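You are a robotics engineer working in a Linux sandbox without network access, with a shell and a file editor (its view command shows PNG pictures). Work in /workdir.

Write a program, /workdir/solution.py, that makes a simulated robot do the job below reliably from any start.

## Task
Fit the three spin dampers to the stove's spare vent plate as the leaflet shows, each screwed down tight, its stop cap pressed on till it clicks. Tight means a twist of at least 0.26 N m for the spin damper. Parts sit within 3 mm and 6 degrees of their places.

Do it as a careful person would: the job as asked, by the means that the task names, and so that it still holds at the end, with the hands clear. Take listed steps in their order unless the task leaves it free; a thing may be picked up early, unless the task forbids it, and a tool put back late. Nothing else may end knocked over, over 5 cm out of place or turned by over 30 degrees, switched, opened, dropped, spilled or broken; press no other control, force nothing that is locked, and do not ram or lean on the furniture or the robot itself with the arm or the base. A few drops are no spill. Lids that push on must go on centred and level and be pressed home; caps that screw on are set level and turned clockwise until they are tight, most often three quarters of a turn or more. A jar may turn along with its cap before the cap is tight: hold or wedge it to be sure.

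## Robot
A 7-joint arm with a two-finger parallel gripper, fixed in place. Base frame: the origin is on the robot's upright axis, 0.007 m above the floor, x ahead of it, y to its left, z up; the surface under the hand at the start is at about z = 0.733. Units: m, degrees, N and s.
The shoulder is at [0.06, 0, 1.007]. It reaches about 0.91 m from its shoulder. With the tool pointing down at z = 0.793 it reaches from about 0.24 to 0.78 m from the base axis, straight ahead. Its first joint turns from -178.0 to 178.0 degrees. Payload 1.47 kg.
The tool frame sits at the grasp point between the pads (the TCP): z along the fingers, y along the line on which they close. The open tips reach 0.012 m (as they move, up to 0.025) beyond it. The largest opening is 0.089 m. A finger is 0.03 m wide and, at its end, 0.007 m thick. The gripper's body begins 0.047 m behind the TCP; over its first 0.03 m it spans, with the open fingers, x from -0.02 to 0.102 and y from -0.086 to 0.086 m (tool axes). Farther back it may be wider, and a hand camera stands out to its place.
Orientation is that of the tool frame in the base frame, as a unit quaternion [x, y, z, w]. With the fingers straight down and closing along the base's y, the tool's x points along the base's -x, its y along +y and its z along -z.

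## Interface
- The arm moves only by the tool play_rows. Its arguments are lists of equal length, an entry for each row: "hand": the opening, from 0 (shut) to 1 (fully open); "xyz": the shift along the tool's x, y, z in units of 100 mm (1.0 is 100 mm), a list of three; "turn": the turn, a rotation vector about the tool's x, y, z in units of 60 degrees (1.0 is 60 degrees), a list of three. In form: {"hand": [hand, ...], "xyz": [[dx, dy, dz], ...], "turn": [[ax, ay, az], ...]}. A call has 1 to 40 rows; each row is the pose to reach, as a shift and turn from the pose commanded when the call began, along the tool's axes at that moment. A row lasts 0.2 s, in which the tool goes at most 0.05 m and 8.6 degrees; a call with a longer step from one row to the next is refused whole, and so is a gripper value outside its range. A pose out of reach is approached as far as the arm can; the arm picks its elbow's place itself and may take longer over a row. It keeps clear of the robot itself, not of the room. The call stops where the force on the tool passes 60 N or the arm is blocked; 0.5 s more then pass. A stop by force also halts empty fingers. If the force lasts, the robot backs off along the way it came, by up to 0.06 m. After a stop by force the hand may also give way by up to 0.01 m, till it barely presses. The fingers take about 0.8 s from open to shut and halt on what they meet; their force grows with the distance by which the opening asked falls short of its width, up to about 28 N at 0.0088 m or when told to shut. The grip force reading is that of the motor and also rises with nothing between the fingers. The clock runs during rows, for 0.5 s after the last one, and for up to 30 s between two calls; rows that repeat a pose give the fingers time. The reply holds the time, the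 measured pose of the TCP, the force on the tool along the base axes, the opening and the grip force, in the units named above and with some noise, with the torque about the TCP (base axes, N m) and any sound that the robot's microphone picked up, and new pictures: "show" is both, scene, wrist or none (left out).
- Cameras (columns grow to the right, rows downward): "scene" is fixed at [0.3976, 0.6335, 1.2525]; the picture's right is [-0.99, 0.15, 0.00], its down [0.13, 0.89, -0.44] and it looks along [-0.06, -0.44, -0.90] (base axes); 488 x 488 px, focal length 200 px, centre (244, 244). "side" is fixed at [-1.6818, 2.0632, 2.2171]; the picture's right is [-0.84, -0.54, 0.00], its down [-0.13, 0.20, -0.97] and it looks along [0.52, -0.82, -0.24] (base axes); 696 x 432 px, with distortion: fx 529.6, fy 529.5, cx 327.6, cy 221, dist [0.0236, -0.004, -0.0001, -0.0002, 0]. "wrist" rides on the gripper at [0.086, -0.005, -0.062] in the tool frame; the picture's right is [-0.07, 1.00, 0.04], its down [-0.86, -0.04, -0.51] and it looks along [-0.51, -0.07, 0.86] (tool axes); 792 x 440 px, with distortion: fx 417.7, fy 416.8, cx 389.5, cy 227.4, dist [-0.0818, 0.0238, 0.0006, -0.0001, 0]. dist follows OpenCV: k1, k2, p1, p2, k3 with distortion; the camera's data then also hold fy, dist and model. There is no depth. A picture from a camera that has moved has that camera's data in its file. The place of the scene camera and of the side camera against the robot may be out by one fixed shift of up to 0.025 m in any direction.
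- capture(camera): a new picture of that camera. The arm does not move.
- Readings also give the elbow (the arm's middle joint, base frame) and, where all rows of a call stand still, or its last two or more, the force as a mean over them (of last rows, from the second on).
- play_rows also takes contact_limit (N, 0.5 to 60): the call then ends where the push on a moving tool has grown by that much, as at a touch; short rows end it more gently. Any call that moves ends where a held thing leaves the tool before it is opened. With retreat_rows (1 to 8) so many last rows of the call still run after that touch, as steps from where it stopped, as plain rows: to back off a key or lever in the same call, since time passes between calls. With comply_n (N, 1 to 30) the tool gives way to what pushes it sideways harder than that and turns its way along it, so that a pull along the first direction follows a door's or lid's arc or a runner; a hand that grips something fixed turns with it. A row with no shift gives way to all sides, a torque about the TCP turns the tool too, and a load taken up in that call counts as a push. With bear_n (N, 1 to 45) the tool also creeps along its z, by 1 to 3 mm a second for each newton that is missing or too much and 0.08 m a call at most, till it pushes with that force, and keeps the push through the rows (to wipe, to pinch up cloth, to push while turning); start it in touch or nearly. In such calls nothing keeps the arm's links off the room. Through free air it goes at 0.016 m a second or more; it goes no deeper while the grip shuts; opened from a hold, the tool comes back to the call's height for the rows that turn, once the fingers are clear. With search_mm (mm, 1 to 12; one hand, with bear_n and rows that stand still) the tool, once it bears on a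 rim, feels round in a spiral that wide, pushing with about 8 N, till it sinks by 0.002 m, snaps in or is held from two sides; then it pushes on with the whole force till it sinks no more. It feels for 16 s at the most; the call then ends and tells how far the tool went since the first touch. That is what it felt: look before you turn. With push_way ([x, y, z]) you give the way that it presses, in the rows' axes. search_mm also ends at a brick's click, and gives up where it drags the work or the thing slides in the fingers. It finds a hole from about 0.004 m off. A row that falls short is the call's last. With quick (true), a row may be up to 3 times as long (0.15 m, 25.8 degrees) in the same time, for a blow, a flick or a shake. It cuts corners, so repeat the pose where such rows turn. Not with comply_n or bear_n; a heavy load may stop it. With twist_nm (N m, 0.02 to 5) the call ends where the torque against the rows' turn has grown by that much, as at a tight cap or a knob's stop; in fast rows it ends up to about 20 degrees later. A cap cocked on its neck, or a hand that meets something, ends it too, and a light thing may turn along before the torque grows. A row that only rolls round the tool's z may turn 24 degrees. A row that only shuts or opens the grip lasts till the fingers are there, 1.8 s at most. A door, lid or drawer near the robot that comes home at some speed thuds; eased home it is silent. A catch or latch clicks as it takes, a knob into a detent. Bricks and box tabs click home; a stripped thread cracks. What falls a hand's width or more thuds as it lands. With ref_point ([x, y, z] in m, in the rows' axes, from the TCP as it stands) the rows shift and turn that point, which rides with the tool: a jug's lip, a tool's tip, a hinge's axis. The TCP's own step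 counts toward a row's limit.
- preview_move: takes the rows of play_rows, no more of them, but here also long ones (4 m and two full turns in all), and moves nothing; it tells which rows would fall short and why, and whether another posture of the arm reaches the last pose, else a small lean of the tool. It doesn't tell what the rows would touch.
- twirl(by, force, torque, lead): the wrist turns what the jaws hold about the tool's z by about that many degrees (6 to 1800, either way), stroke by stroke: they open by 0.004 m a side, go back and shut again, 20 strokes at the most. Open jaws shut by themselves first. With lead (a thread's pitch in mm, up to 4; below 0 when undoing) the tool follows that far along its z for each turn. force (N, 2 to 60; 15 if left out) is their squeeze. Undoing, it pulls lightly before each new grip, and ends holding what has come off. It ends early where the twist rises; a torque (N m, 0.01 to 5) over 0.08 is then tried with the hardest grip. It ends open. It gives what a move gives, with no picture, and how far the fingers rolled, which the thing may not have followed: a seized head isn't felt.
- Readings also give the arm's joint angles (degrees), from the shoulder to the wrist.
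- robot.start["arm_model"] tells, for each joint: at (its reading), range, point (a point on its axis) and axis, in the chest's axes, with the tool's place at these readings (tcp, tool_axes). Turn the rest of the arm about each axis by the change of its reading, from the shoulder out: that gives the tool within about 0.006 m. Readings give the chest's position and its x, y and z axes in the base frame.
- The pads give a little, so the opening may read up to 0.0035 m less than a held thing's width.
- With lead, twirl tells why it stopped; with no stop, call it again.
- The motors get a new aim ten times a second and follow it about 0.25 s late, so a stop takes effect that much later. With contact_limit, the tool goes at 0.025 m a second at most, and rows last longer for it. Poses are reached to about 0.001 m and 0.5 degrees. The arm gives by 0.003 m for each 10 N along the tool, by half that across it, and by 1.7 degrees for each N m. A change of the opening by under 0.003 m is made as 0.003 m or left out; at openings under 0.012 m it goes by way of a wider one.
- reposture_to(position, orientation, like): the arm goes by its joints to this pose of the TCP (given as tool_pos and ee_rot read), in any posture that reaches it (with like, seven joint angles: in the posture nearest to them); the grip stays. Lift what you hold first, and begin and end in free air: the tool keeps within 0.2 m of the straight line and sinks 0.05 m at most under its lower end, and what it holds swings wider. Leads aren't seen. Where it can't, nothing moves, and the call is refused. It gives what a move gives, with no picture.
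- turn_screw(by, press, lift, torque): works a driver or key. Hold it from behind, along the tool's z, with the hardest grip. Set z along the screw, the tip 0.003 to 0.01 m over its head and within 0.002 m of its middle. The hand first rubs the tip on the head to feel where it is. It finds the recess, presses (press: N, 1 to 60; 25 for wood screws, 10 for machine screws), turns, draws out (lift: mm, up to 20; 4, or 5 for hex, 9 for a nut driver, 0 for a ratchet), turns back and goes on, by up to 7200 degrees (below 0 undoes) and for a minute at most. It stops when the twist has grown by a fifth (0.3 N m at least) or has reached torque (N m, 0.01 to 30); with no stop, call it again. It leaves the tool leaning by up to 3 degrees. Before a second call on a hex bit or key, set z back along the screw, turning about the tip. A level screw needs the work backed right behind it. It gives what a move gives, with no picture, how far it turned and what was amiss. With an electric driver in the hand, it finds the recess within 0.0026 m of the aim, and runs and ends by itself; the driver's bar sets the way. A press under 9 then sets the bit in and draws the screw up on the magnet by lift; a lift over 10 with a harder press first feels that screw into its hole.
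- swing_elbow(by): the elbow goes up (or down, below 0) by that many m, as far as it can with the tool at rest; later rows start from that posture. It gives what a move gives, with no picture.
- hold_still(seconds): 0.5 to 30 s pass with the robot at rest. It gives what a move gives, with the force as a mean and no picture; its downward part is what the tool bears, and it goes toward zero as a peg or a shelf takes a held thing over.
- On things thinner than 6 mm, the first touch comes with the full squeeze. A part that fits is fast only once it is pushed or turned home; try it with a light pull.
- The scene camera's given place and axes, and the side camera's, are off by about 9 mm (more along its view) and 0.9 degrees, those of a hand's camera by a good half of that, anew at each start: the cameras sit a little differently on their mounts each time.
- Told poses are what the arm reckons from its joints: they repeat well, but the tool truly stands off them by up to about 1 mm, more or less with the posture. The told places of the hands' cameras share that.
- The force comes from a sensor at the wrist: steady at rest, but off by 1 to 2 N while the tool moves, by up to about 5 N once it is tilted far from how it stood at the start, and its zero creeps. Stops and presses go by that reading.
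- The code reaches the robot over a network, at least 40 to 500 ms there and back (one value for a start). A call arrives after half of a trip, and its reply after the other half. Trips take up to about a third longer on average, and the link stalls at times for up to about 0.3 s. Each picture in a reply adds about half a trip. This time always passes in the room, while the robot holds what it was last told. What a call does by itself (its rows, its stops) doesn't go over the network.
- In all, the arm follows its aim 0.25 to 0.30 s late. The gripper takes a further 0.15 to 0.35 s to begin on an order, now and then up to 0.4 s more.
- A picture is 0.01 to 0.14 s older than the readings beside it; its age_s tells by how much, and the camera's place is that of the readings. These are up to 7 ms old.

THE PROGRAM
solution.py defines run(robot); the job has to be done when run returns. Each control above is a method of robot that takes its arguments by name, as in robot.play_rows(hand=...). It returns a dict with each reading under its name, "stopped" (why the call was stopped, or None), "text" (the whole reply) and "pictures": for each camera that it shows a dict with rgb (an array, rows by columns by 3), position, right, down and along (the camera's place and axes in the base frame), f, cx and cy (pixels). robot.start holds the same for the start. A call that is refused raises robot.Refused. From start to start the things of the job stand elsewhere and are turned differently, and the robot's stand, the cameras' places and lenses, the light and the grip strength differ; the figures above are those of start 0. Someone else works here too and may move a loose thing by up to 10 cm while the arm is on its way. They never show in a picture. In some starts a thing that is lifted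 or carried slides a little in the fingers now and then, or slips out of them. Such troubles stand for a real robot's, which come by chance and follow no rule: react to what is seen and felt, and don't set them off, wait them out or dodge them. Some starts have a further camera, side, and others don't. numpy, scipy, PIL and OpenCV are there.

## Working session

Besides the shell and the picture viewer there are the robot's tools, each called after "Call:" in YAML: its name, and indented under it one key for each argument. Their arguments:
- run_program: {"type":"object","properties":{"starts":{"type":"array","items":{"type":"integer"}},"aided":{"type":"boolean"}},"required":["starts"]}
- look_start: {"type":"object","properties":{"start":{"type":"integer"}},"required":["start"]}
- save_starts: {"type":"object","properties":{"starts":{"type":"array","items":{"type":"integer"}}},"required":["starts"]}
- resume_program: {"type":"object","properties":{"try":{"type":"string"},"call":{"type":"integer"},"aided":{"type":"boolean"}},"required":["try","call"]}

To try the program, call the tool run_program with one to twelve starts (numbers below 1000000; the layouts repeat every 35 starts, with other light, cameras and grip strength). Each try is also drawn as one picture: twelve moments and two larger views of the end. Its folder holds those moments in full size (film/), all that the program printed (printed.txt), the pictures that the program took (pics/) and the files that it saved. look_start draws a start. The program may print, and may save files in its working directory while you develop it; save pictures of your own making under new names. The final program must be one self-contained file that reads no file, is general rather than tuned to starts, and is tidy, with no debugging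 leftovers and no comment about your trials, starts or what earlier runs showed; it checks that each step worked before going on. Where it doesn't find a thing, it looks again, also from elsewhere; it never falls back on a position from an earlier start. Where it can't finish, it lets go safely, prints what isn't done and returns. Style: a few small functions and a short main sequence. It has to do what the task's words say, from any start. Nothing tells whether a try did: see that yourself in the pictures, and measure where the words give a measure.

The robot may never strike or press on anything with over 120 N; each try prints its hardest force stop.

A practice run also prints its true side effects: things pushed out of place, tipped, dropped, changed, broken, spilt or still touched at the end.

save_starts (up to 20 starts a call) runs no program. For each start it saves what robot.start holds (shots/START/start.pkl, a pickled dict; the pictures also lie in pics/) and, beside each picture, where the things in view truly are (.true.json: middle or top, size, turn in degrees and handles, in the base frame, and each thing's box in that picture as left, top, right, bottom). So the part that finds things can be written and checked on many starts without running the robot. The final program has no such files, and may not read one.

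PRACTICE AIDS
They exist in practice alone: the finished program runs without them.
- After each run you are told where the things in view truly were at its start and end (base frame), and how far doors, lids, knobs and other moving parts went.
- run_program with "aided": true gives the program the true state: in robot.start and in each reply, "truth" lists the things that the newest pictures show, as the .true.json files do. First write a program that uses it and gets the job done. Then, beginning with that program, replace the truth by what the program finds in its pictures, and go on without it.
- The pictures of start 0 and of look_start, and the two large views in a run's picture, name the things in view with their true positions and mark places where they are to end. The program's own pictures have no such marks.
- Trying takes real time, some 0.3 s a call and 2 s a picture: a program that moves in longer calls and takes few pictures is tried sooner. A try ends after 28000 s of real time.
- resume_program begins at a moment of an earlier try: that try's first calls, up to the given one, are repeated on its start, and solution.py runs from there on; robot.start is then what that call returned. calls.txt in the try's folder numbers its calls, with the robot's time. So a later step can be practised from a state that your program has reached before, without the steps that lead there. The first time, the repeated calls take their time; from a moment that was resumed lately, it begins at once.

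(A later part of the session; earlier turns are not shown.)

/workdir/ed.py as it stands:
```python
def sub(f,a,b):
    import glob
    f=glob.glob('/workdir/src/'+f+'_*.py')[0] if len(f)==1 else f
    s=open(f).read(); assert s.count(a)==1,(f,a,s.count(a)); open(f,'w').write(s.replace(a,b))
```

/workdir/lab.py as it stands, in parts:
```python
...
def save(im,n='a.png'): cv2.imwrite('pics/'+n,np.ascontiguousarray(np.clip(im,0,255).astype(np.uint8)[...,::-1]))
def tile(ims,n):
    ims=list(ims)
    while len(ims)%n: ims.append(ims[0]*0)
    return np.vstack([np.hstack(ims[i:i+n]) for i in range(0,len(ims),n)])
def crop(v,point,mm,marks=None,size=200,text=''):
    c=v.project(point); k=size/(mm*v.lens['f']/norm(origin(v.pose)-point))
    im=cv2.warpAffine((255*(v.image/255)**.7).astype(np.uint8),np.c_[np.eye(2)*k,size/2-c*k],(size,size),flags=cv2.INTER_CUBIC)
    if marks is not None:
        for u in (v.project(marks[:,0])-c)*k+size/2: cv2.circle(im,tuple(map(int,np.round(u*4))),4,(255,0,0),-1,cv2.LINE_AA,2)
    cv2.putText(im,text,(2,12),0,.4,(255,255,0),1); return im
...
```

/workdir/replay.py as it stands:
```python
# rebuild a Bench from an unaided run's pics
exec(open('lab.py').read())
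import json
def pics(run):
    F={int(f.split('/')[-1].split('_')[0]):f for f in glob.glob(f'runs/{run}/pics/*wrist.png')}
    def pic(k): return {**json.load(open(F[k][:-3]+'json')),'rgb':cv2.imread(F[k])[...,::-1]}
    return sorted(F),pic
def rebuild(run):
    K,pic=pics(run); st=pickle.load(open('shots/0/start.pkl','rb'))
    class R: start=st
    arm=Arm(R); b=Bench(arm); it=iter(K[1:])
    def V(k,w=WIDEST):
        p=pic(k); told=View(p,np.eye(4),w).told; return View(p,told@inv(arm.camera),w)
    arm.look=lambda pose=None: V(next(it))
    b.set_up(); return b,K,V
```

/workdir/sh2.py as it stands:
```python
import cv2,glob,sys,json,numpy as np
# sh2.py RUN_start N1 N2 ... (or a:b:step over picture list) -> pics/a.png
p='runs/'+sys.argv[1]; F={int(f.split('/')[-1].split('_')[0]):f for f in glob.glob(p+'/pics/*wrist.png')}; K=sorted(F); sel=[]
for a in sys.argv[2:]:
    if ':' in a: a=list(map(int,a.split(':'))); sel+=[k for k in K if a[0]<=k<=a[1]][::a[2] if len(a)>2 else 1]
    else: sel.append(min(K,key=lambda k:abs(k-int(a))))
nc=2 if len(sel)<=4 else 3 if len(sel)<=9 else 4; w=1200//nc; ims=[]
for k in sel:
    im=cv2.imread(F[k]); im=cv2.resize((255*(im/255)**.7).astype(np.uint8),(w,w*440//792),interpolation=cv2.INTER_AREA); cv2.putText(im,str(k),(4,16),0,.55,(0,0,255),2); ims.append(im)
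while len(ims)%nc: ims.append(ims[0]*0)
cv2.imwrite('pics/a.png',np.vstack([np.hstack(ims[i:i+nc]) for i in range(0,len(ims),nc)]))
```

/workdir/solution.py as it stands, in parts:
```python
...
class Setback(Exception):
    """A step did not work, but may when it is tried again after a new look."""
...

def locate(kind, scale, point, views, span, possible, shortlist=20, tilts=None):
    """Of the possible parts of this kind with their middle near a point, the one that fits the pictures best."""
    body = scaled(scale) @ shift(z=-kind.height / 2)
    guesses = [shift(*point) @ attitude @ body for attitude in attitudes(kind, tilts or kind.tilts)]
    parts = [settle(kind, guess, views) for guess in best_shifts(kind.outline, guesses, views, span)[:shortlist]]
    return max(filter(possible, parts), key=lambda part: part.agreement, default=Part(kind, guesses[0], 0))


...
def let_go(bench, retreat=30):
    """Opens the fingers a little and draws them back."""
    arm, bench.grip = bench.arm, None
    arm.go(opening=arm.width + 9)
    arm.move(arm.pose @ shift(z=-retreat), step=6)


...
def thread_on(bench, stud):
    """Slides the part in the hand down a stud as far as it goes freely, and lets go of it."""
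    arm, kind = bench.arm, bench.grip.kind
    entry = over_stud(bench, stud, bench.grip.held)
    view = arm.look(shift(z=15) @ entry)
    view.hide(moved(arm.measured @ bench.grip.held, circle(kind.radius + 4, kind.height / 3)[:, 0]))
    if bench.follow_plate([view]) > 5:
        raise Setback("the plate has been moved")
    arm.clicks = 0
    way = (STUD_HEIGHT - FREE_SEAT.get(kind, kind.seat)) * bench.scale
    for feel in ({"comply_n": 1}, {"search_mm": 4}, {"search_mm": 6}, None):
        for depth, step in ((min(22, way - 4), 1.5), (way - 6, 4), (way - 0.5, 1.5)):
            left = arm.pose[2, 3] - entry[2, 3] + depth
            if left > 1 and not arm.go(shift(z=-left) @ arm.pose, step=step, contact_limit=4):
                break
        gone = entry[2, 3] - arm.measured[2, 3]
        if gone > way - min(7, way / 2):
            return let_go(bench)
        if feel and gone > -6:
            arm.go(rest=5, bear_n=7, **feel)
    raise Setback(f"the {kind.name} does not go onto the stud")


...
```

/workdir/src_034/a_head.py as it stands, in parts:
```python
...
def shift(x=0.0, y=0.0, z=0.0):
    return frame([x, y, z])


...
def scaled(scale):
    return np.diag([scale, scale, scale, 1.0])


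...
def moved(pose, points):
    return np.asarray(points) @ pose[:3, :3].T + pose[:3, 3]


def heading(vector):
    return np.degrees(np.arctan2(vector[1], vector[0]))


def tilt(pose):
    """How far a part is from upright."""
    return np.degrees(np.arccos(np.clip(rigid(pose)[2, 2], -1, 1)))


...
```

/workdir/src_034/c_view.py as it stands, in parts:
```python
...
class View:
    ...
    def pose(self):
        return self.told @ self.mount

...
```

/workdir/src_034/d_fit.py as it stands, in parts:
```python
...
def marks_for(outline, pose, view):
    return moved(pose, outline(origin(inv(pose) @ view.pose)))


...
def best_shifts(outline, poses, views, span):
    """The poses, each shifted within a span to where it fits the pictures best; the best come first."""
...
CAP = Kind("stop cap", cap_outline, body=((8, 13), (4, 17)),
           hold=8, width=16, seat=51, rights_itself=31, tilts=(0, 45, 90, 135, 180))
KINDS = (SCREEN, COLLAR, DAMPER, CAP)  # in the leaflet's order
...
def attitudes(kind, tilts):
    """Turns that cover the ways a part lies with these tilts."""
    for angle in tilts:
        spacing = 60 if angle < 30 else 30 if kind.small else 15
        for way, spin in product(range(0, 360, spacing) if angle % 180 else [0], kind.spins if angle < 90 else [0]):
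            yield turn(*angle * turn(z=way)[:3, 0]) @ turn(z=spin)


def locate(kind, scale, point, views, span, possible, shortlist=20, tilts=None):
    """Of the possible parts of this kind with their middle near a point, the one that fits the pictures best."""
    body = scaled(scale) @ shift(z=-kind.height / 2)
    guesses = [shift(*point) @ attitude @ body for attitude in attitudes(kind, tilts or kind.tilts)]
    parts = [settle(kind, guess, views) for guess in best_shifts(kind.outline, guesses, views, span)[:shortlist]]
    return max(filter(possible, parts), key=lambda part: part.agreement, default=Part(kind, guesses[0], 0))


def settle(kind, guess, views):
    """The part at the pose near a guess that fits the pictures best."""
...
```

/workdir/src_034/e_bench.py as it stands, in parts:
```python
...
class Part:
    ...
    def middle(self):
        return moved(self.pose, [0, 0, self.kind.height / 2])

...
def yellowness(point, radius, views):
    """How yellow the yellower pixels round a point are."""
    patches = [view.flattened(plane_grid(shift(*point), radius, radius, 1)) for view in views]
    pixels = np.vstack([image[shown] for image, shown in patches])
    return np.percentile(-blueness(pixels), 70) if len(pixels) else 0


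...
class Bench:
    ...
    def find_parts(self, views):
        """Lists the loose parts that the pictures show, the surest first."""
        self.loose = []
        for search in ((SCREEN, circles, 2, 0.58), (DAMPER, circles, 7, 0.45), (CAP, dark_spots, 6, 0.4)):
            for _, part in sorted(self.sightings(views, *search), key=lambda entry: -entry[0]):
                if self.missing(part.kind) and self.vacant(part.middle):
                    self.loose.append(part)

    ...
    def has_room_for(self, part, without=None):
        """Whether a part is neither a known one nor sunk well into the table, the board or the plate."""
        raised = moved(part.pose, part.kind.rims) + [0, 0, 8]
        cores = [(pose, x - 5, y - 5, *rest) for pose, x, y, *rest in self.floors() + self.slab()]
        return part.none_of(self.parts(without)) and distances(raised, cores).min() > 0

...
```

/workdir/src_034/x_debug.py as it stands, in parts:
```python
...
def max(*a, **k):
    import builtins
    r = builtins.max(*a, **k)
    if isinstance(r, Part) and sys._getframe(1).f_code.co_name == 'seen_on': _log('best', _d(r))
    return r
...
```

```bash
cd /workdir; awk '{printf "%s:%s:%s ",$1,$2,substr($4,1,4)} ' runs/034_start1037/calls.txt | tr ' ' '\n' | awk -F: '{d=$2-p; p=$2; if (d>7 || $3=="hold" && d>1.3) printf "%s:%s:%s(%.0f) ",$1,$2,$3,d}'; echo; echo;  awk '{printf "%s:%s:%s ",$1,$2,substr($4,1,4)} ' runs/034_start1038/calls.txt | tr ' ' '\n' | awk -F: '{d=$2-p; p=$2; if ($3=="hold" && d>1.3) printf "%s:%s:%s(%.0f) ",$1,$2,$3,d}'; echo; for r in 1037 1038; do ls runs/034_start$r/pics/*wrist.png | xargs -n1 basename | cut -d_ -f1 | sort -n | tr '\n' ' '; echo; done
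```

```text
34:72.9:repo(29) 149:283.7:repo(28) 225:430.7:play(16) 313:600.6:repo(19) 387:807.5:play(8) 388:815.6:play(8) 394:839.0:play(8) 395:847.0:play(8) 453:931.0:repo(9) 527:1132.2:play(8) 528:1140.2:play(8) 534:1164.7:play(8) 535:1172.7:play(8) 541:1196.2:play(8) 620:1298.1:hold(2) 621:1300.2:hold(2) 622:1302.3:hold(2) 637:1336.0:repo(19) 644:1351.4:repo(7) 671:1416.0:play(17) 673:1434.3:play(17) 675:1437.5:hold(2) 676:1439.6:hold(2) 677:1441.7:hold(2) 692:1481.0:repo(23) 740:1639.8:play(9) 741:1647.8:play(8) 747:1671.9:play(8) 748:1680.1:play(8) 817:1786.1:repo(22) 

364:885.9:hold(1) 365:887.2:hold(1) 366:888.6:hold(1) 367:890.0:hold(1) 369:892.7:hold(1) 398:926.6:hold(1) 399:928.0:hold(1) 400:929.4:hold(1) 504:1254.5:hold(1) 506:1257.2:hold(1) 507:1258.6:hold(1) 508:1259.9:hold(1) 537:1293.8:hold(1) 538:1295.2:hold(1) 539:1296.6:hold(1) 642:1615.0:hold(2) 643:1616.4:hold(1) 645:1619.1:hold(1) 646:1620.4:hold(1) 647:1621.8:hold(1) 674:1653.6:hold(1) 675:1655.0:hold(1) 834:2015.2:hold(2) 835:2017.6:hold(2) 836:2020.0:hold(2) 864:2087.2:hold(4) 865:2089.5:hold(2) 866:2091.9:hold(2) 982:2333.5:hold(4) 983:2335.9:hold(2) 984:2338.3:hold(2) 1012:2404.1:hold(4) 1013:2406.5:hold(2) 1014:2408.8:hold(2) 1139:2665.1:hold(4) 1140:2667.5:hold(2) 1141:2669.8:hold(2) 
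000 001 003 006 008 011 015 017 020 024 027 030 033 035 037 040 044 047 049 057 067 079 081 083 088 090 093 100 109 120 122 124 129 131 133 140 149 159 162 164 167 169 171 173 176 180 182 184 191 200 210 212 214 218 221 223 229 238 248 250 252 255 257 260 267 283 285 287 294 310 312 314 320 329 338 340 342 346 348 350 352 354 358 360 362 368 377 385 387 389 498 500 503 506 508 510 516 524 533 535 537 648 650 652 655 660 664 670 685 687 689 691 693 697 699 701 704 706 710 716 724 742 744 746 748 750 753 755 757 863 865 868 871 873 875 877 879 882 884 886 892 900 907 909 911 932 934 936 939 941 943 949 957 965 967 969 990 992 994 997 999 1001 1007 1015 1023 1025 1027 1048 1050 1052 
000 001 003 006 008 011 015 018 020 026 029 032 035 037 040 042 046 051 056 064 074 086 088 090 095 098 100 107 116 127 129 131 136 138 140 147 156 166 169 171 174 176 178 181 183 187 189 191 198 207 217 219 221 225 228 230 236 245 255 257 259 262 264 267 273 282 291 293 296 299 301 303 305 307 311 315 319 326 334 343 345 347 454 457 459 462 464 466 472 481 489 491 493 600 602 604 607 609 611 617 625 634 636 638 741 743 745 749 751 753 755 757 760 762 764 770 778 785 787 790 813 815 817 820 822 824 831 839 846 848 850 874 876 878 881 883 885 891 906 908 910 912 914 916 919 921 924 926 928 937 939 941 943 945 947 949 951 954 956 958 962 964 966 971 973 975 979 981 983 987 989 991 995 997 999 1003 1005 1007 1011 1013 1015 1019 1021 1023 1028 1030 1032 1036 1038 1040 1044 1046 1048 1057 1059 1061 1063 1065 1067 1069 1071 1074 1076 1078 1088 1090 1092 1094 1096 1098 1100 1102 1105 1107 1109 1113 1115 1117 1121 1123 1125 1129 1131 1133 1137 1139 1141 1146 1148 1150 1154 1156 1158 1162 1164 1166 1170 1178 1183 1188 1192 1196 1200 1204 1206 1208 1218 1220 1222 1224 1226 1228 1230 1232 1235 1237 1239 1245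 1260 1262 1264 1270 1279 1286 1288 1290 1310 1312 1314 
```

```bash
cd /workdir && python sh2.py 034_start1037 664 670 689 699 704 710 716 724 746 753 757 863 && cp pics/a.png pics/b.png && python sh2.py 034_start1038 891 910 924 926 928 1074 1076 1078 1235 1237 1239 1245 1260 1262 1264 1270; sed -n 610,695p runs/034_start1037/calls.txt | awk '{printf "%s:%s:%s ",$1,$2,substr($4,1,4)}'
```

```text
610:1281.4:repo 611:1282.7:play 612:1285.1:play 613:1285.2:capt 614:1286.9:play 615:1289.4:play 616:1291.4:play 617:1293.2:play 618:1294.7:play 619:1296.0:repo 620:1298.1:hold 621:1300.2:hold 622:1302.3:hold 623:1303.8:play 624:1304.6:play 625:1306.3:play 626:1307.1:play 627:1309.7:repo 628:1309.7:capt 629:1311.1:repo 630:1311.2:capt 631:1312.8:repo 632:1312.9:capt 633:1314.5:repo 634:1314.6:capt 635:1316.8:repo 636:1316.9:capt 637:1336.0:repo 638:1337.8:play 639:1337.9:capt 640:1341.0:repo 641:1341.1:capt 642:1344.1:repo 643:1344.2:capt 644:1351.4:repo 645:1352.7:play 646:1352.8:capt 647:1355.1:repo 648:1355.2:capt 649:1356.3:play 650:1358.7:repo 651:1359.9:play 652:1360.0:capt 653:1364.6:play 654:1365.7:play 655:1371.4:repo 656:1372.8:play 657:1375.2:play 658:1375.3:capt 659:1377.0:play 660:1379.5:play 661:1381.3:play 662:1383.1:play 663:1384.7:play 664:1386.6:repo 665:1387.6:play 666:1387.7:capt 667:1393.6:play 668:1395.7:play 669:1397.6:play 670:1398.8:play 671:1416.0:play 672:1417.0:play 673:1434.3:play 674:1435.4:play 675:1437.5:hold 676:1439.6:hold 677:1441.7:hold 678:1443.1:play 679:1444.7:play 680:1446.4:play 681:1447.2:play 682:1450.3:repo 683:1450.4:capt 684:1451.8:repo 685:1451.9:capt 686:1453.6:repo 687:1453.7:capt 688:1455.2:repo 689:1455.3:capt 690:1457.6:repo 691:1457.7:capt 692:1481.0:repo 693:1482.9:play 694:1483.0:capt 695:1486.0:repo 
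```

View /workdir/pics/b.png

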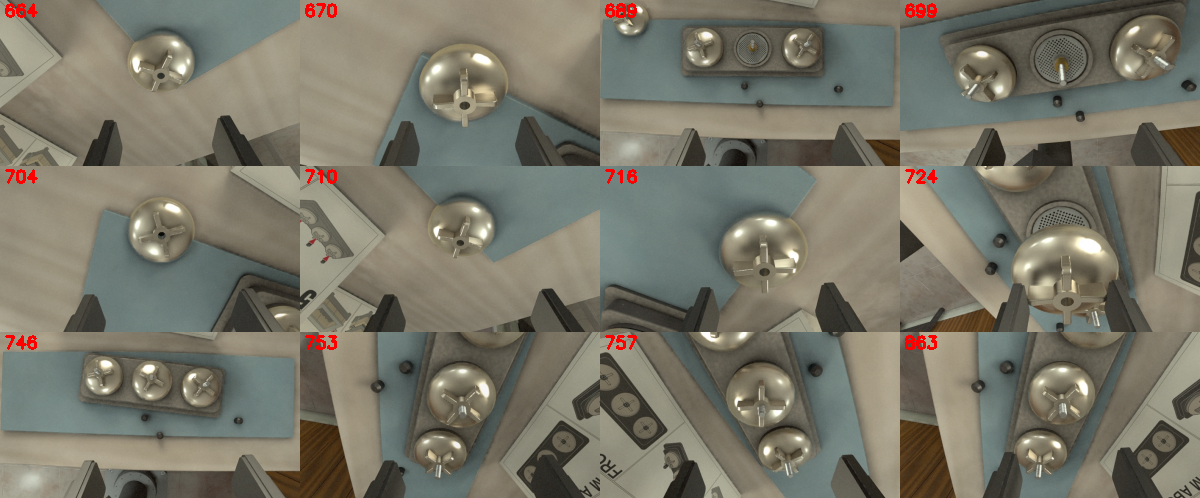

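View /workdir/pics/a.png

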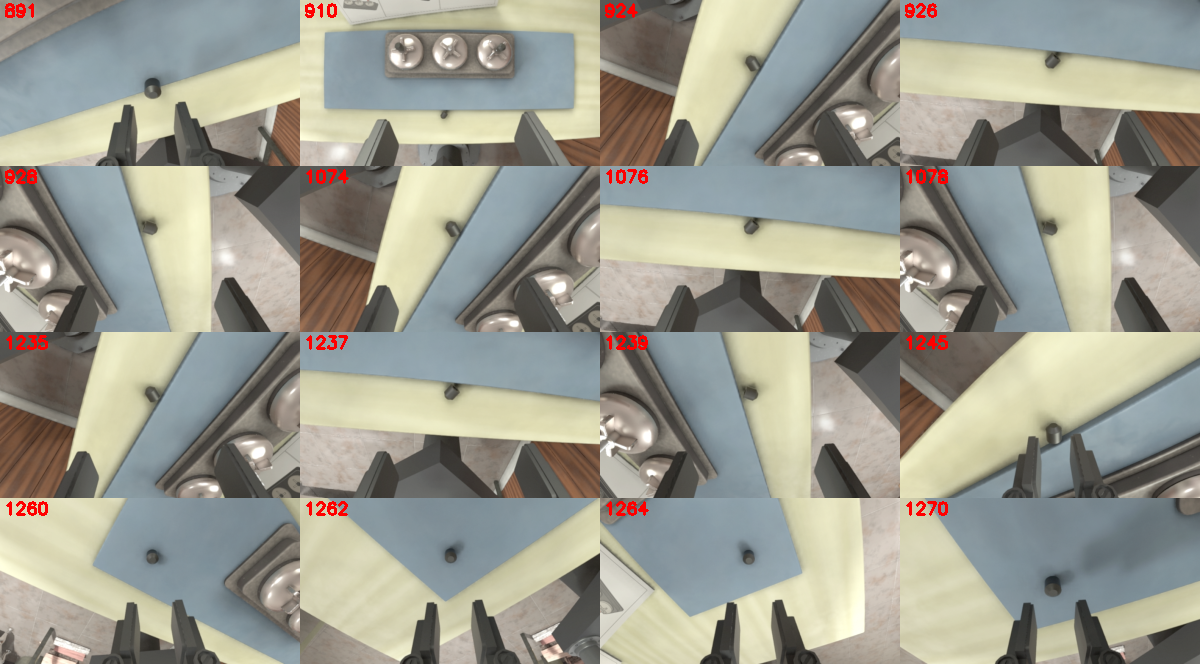

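```bash
cd /workdir && cat > t_cap2.py <<'E'
exec(open('replay.py').read())
ims=[]
b,K,V=rebuild('034_start1038')
b.fitted=[(k,s) for k in KINDS[:3] for s in range(3)]+[(CAP,0),(CAP,1)]
b.find_parts([V(k) for k in (906,908,910,912,914)]); print([(p.kind.name,p.middle.round(),round(tilt(p.pose)),round(p.agreement,2)) for p in b.loose])
true=b.loose[0].middle; b.loose=[]
for trip in ((924,926,928),(1074,1076,1078),(1235,1237,1239)):
    views=[V(k) for k in trip]
    p=locate(CAP,b.scale,true,views,16.7,lambda p:True)
    q=locate(CAP,b.scale,true,views,16.7,b.has_room_for)
    r2=locate(CAP,b.scale,true,views,16.7,lambda p:True,shortlist=100)
    for r in (p,q,r2): print('  ',r.middle,moved(inv(b.board),r.middle),b.board_half,round(tilt(r.pose)),round(r.agreement,2),b.has_room_for(r),'yellow',round(yellowness(r.middle,6,views),2),'grey',round(b.grey,2))
    ims+=[crop(v,p.middle,45) for v in views]+[crop(v,p.middle,45,marks_for(CAP.outline,p.pose,v)) for v in views]
save(tile(ims,6))
E
python t_cap2.py
```

```text
[('stop cap', array([262., 319., 741.]), 82, np.float64(0.59))]
   [260.  319.9 740.4] [ -16.7 -124.2   -3.8] [360.7 109.9] 35 0.55 True yellow 0.15 grey 0.18
   [260.  319.9 740.4] [ -16.7 -124.2   -3.8] [360.7 109.9] 35 0.55 True yellow 0.15 grey 0.18
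   [260.2 320.4 741.3] [ -16.9 -123.8   -2.9] [360.7 109.9] 89 0.68 True yellow 0.14 grey 0.18
   [260.1 320.  740.4] [ -16.7 -124.1   -3.8] [360.7 109.9] 36 0.55 True yellow 0.15 grey 0.18
   [260.1 320.  740.4] [ -16.7 -124.1   -3.8] [360.7 109.9] 36 0.55 True yellow 0.15 grey 0.18
   [260.2 320.4 741.5] [ -16.9 -123.7   -2.8] [360.7 109.9] 89 0.69 True yellow 0.14 grey 0.18
   [260.  319.9 740.2] [ -16.7 -124.3   -4. ] [360.7 109.9] 35 0.55 True yellow 0.15 grey 0.18
   [260.  319.9 740.2] [ -16.7 -124.3   -4. ] [360.7 109.9] 35 0.55 True yellow 0.15 grey 0.18
   [260.2 320.4 741.2] [ -16.9 -123.7   -3. ] [360.7 109.9] 90 0.69 True yellow 0.14 grey 0.18
```

View /workdir/pics/a.png

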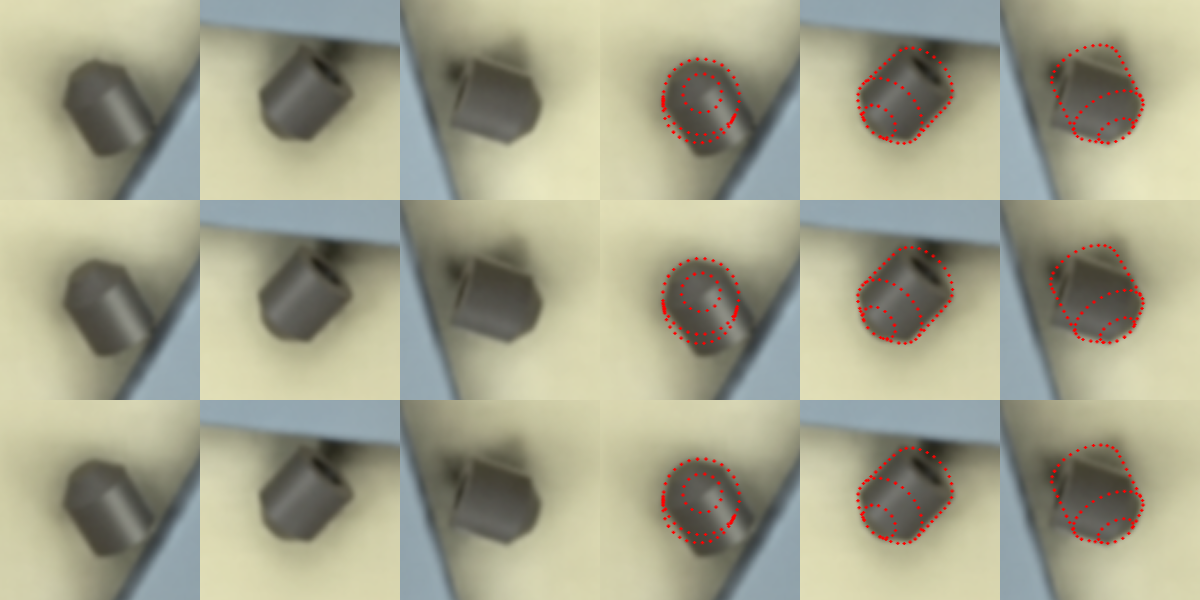

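```bash
cd /workdir && cat > t_cap3.py <<'E'
exec(open('replay.py').read())
b,K,V=rebuild('034_start1038')
views=[V(k) for k in (924,926,928)]; kind=CAP; true=np.array([260.2,320.4,741.3])
for point,span in ((np.array([262,319,741.]),16.7),(np.array([260,319.9,740.4]),4)):
    body = scaled(b.scale) @ shift(z=-kind.height / 2)
    guesses = [shift(*point) @ attitude @ body for attitude in attitudes(kind, kind.tilts)]
    t=time.time(); G=best_shifts(kind.outline, guesses, views, span); print('shift time',time.time()-t); t=time.time()
    for i,g in enumerate(G):
        p=settle(kind,g,views); print(i,round(tilt(g)),round(heading(g[:3,2])),Part(kind,g).middle-true,'->',round(tilt(p.pose)),round(heading(p.pose[:3,2])),round(p.agreement,2),end=' | ' if i%2==0 else '\n')
    print('settle time',time.time()-t)
E
python t_cap3.py; cat t_loc.py; cat t_drop.py | head -40
```

```text
shift time 0.3166930675506592
0 90 -60 [ 0.8 -2.4 -2.4] -> 93 -72 0.44 | 1 135 120 [ 0.8  0.7 -2.4] -> 148 133 0.42
2 135 150 [-0.3 -0.4 -0.3] -> 143 155 0.44 | 3 135 90 [ 2.8  1.7 -4.5] -> 140 93 0.38
4 0 0 [-0.3 -0.4 -1.3] -> 19 168 0.51 | 5 90 -90 [-0.3 -1.4 -1.3] -> 96 -82 0.47
6 180 -90 [ 0.8 -1.4 -3.4] -> 175 85 0.45 | 7 45 150 [-0.3 -0.4 -1.3] -> 35 164 0.54
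8 90 150 [-0.3 -1.4 -0.3] -> 98 145 0.54 | 9 45 180 [-0.3 -0.4 -1.3] -> 57 -178 0.51
10 45 -60 [-0.3 -4.5 -8.6] -> 48 -59 0.45 | 11 45 60 [-3.4 -4.5 -7.6] -> 29 57 0.47
12 45 -90 [ 1.8 -2.4 -3.4] -> 50 -78 0.4 | 13 90 120 [0.8 1.7 0.7] -> 98 123 0.42
14 45 30 [ -2.4  -4.5 -12.8] -> 41 35 0.38 | 15 45 -120 [ 2.8 -0.4 -8.6] -> 34 -112 0.45
16 135 60 [9.1 2.8 1.8] -> 140 55 0.36 | 17 45 -30 [ 1.8 -2.4  2.8] -> 45 -36 0.47
18 45 120 [-0.3 -1.4 -1.3] -> 49 131 0.46 | 19 45 90 [-0.3 -5.6 -9.7] -> 36 93 0.42
20 135 -150 [ 2.8 -1.4 -7.6] -> 138 -150 0.41 | 21 45 -150 [-0.3  0.7 -1.3] -> 53 -144 0.49
22 90 -30 [ 0.8 -1.4 -2.4] -> 95 -29 0.4 | 23 135 -60 [  1.8  -1.4 -16. ] -> 131 -61 0.38
24 90 -150 [-0.3 -0.4 -0.3] -> 89 -165 0.68 | 25 90 90 [ 1.8  1.7 -4.5] -> 92 90 0.39
26 135 -120 [ -6.5  -9.8 -14.9] -> 150 -123 0.4 | 27 135 180 [ -4.5  -5.6 -11.8] -> 143 -175 0.4
28 45 0 [1.8 0.7 1.8] -> 40 -11 0.43 | 29 135 -90 [-0.3  0.7 -5.5] -> 122 -85 0.46
30 90 30 [7.  3.8 1.8] -> 89 21 0.4 | 31 90 180 [-1.3  0.7 -1.3] -> 89 -165 0.68
32 135 0 [-0.3 -1.4 -5.5] -> 123 6 0.43 | 33 90 -120 [  2.8  -4.5 -11.8] -> 102 -121 0.39
34 135 30 [13.3 -1.4  0.7] -> 129 16 0.32 | 35 90 0 [ 1.8 -0.4 -2.4] -> 87 -4 0.38
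36 90 60 [  3.9  -2.4 -11.8] -> 92 57 0.41 | 37 135 -30 [ 8.1  5.9 -5.5] -> 137 -36 0.39
settle time 1.9288098812103271
shift time 0.12830448150634766
0 135 150 [-0.4 -0.8 -0.4] -> 142 154 0.45 | 1 90 -60 [ 2.1 -1.5  0.1] -> 92 -70 0.45
2 135 90 [ 2.8  1.5 -4.6] -> 140 92 0.38 | 3 135 120 [ 0.6  0.5 -1.9] -> 148 133 0.41
4 0 0 [-1.2 -0.8 -2.6] -> 15 172 0.47 | 5 90 -90 [ 0.3 -1.8 -1.4] -> 96 -82 0.47
6 90 150 [-0.2 -1.   0.1] -> 99 145 0.54 | 7 180 -90 [ 1.3 -1.5 -3.4] -> 175 87 0.45
8 45 150 [ 0.3 -0.8 -0.6] -> 35 164 0.55 | 9 90 120 [0.6 1.5 0.1] -> 100 124 0.44
10 45 180 [-0.2 -0.5 -0.9] -> 58 -178 0.51 | 11 45 -90 [ 2.8 -2.5 -0.9] -> 44 -96 0.38
12 45 -30 [ 1.8 -2.2  2.4] -> 44 -36 0.47 | 13 45 -60 [ 0.3 -3.   3.1] -> 30 -53 0.46
14 45 120 [-0.7 -1.5 -1.9] -> 49 130 0.46 | 15 45 -120 [-0.2  0.5 -1.6] -> 45 -138 0.48
16 45 90 [-1.2 -2.  -0.9] -> 32 98 0.47 | 17 45 60 [-2.9 -4.5 -4.9] -> 27 59 0.42
18 45 30 [1.3 0.5 1.6] -> 38 36 0.47 | 19 90 -150 [0.1 0.  0.4] -> 89 -165 0.68
20 45 -150 [-0.2  0.5 -0.4] -> 55 -146 0.49 | 21 135 -150 [ 2.3 -1.  -4.9] -> 136 -147 0.42
22 90 -30 [ 1.3 -1.5 -2.1] -> 89 -35 0.39 | 23 90 90 [ 0.3  2.2 -1.6] -> 86 93 0.41
24 45 0 [1.6 0.2 2.4] -> 37 -12 0.45 | 25 135 -90 [ 0.3  0.  -3.9] -> 122 -85 0.46
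26 135 60 [ 0.6  0.5 -1.9] -> 130 38 0.34 | 27 135 180 [ 0.6 -0.2  0.4] -> 137 179 0.41
28 135 0 [ 0.1 -1.5 -4.9] -> 133 6 0.39 | 29 90 -120 [ 0.6 -2.2 -3.1] -> 96 -118 0.37
30 135 -60 [ 1.3  0.5 -4.9] -> 123 -77 0.46 | 31 135 -120 [-0.7  0.8  0.8] -> 134 -118 0.41
32 135 30 [ 1.1 -0.8 -2.4] -> 134 19 0.39 | 33 90 180 [-0.7  0.8 -0.1] -> 89 -165 0.68
34 90 0 [ 2.3  0.5 -0.6] -> 94 15 0.5 | 35 90 30 [2.1 0.  0.9] -> 101 29 0.43
36 90 60 [ 0.3 -0.8 -0.9] -> 85 55 0.44 | 37 135 -30 [ 0.1 -0.2 -3.1] -> 128 -35 0.39
settle time 1.9705750942230225
exec(open('lab.py').read())
rng=np.random.default_rng(0); ims=[]; stat={}
for p in SETS:
    D=load(p); plate,s=cal(p); L=D['log']; out=[]
    for k in range(9,len(L),3):
        name,c=L[k]['tag']; kind=KIND[name]; V=[view(l) for l in L[k:k+3]]
        now=[t for t in thing(L[k+2]['truth'],name) if norm(np.subtract(t['centre'],c))<.005]
        if not now: print(p,name,'moved'); continue
        t=now[0]; true=np.multiply(c,1000); t0=time.time()
        P,q=locate(kind,s,true+rng.uniform(-7,7,3),V)
        mid=moved(P,[0,0,kind.height/2]); ti=tilt(P@inv(S(s))); tt=t['tilt']
        if kind is COLLAR: ti=min(ti,180-ti); tt=min(tt,180-tt)
        stat.setdefault(name,[]).append([*(mid-true),ti-tt,q*100,time.time()-t0]); out.append((k,name,P,q))
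        if norm(mid-true)>2.5 or abs(ti-tt)>4 or q<.45 or tt>30:
            print(p[-7:],name,mid-true,'tilt',round(ti),tt,'q %.2f'%q)
            ims+=[crop(v,mid,3.2*kind.radius*s+6,marks_for(kind.outline,P,v),160,p[-2:]) for v in V]
    pickle.dump(out,open(p+'/parts.pkl','wb'))
for n,a in stat.items(): print(n,np.median(a,0),np.std(a,0),np.min(a,0)[4])
save(tile(ims[:81],9))
exec(open('lab.py').read())
from copy import copy
def changed(old,new):
    v=copy(new); d=np.log((new.image+12)/(old.image+12)); d=norm(d-np.median(d,(0,1)),axis=2)
    v.image=cv2.morphologyEx((d>0.2).astype(np.float32),cv2.MORPH_OPEN,disc(3)); return v
def blobs(image,shown,radius): return cv2.GaussianBlur(image*shown,(0,0),0.6*radius)
ims=[]
for run in ('018_start2','018_start24','018_start26'):
    b,D=bench_of(run); L=D['log']
    wide=[i for i,l in enumerate(L) if l['tag'][-1]=='wide_views']
    groups=[]
    for i in wide:
        if groups and groups[-1][-1]==i-1 and len(groups[-1])<5: groups[-1].append(i)
        else: groups.append([i])
    for g0,g1 in zip(groups[1:],groups[2:]):
        j=g1[-1]+3
        if j>=len(L) or 'dropped' not in L[j]: continue
        T=L[j]['dropped']; kind=KIND[T['name']]; c=np.multiply(T['centre'],1000)
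        vs=[changed(view(L[a]),view(L[k])) for a,k in zip(g0,g1)]
        C=b.candidates(vs,blobs,kind.radius,kind.height/2)[:4]
        print(run[4:],L[j]['n'],kind.name,'tilt',T['tilt'],moved(inv(b.board),c),[(np.round(p-c).astype(int).tolist(),round(float(s),2)) for p,s in C])
        ims.append(cv2.resize(np.dstack([vs[2].image*255]*3),None,fx=.4,fy=.4,interpolation=cv2.INTER_AREA))
save(tile(ims[:20],4))
```

```bash
cd /workdir && python - <<'E'
from ed import sub
sub('e','possible, shortlist=20, tilts=None','possible, shortlist=40, tilts=None') if 'shortlist=20' in open('src/e_bench.py').read() else sub('d','possible, shortlist=20, tilts=None','possible, shortlist=40, tilts=None')
sub('g','''            return let_go(bench)
        if feel and gone > -6:
''','''            return let_go(bench)
        if arm.width < 0.7 * bench.grip.width:
            raise Setback(f"the {kind.name} slipped out of the fingers at the stud")
        if feel and gone > -6:
''')
E
./mk.sh final; diff solution.py final_034.py
cat > t_false2.py <<'E'
# false-positive check: the close looks at empty places in 033/1026, 033/1034 and 034/1038
exec(open('replay.py').read())
import sys
for run,lo,hi in (('033_start1026',894,1108),('033_start1034',938,1160),('034_start1038',954,1166))[int(sys.argv[1])::2]:
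    b,K,V=rebuild(run); b.fitted=[(k,s) for k in KINDS[:3] for s in range(3)]+[(CAP,0),(CAP,1)]; b.loose=[]
    ks=[k for k in K if lo<=k<=hi]; aim=lambda v: moved(v.told@inv(b.arm.camera),[0,0,125]); i=0; out=[]
    while i+2<len(ks):
        views=[V(k) for k in ks[i:i+3]]
        if max(norm(aim(v)-aim(views[0])) for v in views)>5: i+=1; continue
        i+=3; r=[]
        for n in (20,40):
            p=locate(CAP,b.scale,aim(views[0]),views,30,b.has_room_for,shortlist=n); r.append(round(float(p.agreement),2))
        out.append(r+([p.middle.round().tolist()] if r[1]>.55 else []))
    print(run,out,flush=True)
E
(python t_false2.py 0 & python t_false2.py 1; wait)
```

```text
1485 solution.py
644c644
< def locate(kind, scale, point, views, span, possible, shortlist=40, tilts=None):
---
> def locate(kind, scale, point, views, span, possible, shortlist=20, tilts=None):
1310,1311d1309
<         if arm.width < 0.7 * bench.grip.width:
<             raise Setback(f"the {kind.name} slipped out of the fingers at the stud")
033_start1034 []
033_start1026 []
034_start1038 []
```

```bash
cd /workdir && sed -i 's/for v in views)>5/for v in views)>32/; s/aim(views\[0\]),views,30/np.mean([aim(v) for v in views],0),views,30/' t_false2.py && (python t_false2.py 0 & python t_false2.py 1; wait)
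```

```text
033_start1034 []
033_start1026 []
034_start1038 [[0.34, 0.34], [0.32, 0.32], [0.4, 0.4], [0.32, 0.32], [0.36, 0.36], [0.3, 0.3], [0.31, 0.33], [0.33, 0.33], [0.32, 0.32], [0.71, 0.71, [260.0, 320.0, 741.0]], [0.38, 0.38], [0.3, 0.3], [0.42, 0.42], [0.55, 0.69, [260.0, 320.0, 741.0]], [0.36, 0.39], [0.29, 0.3], [0.34, 0.34], [0.31, 0.31], [0.29, 0.29], [0.71, 0.71, [260.0, 320.0, 741.0]], [0.35, 0.36], [0.28, 0.29], [0.41, 0.41]]
```

```bash
cd /workdir && cp solution.py final_035.py && rm -rf src_035 && cp -r src src_035; awk 'length>120' solution.py
```

```text
(no output)
```

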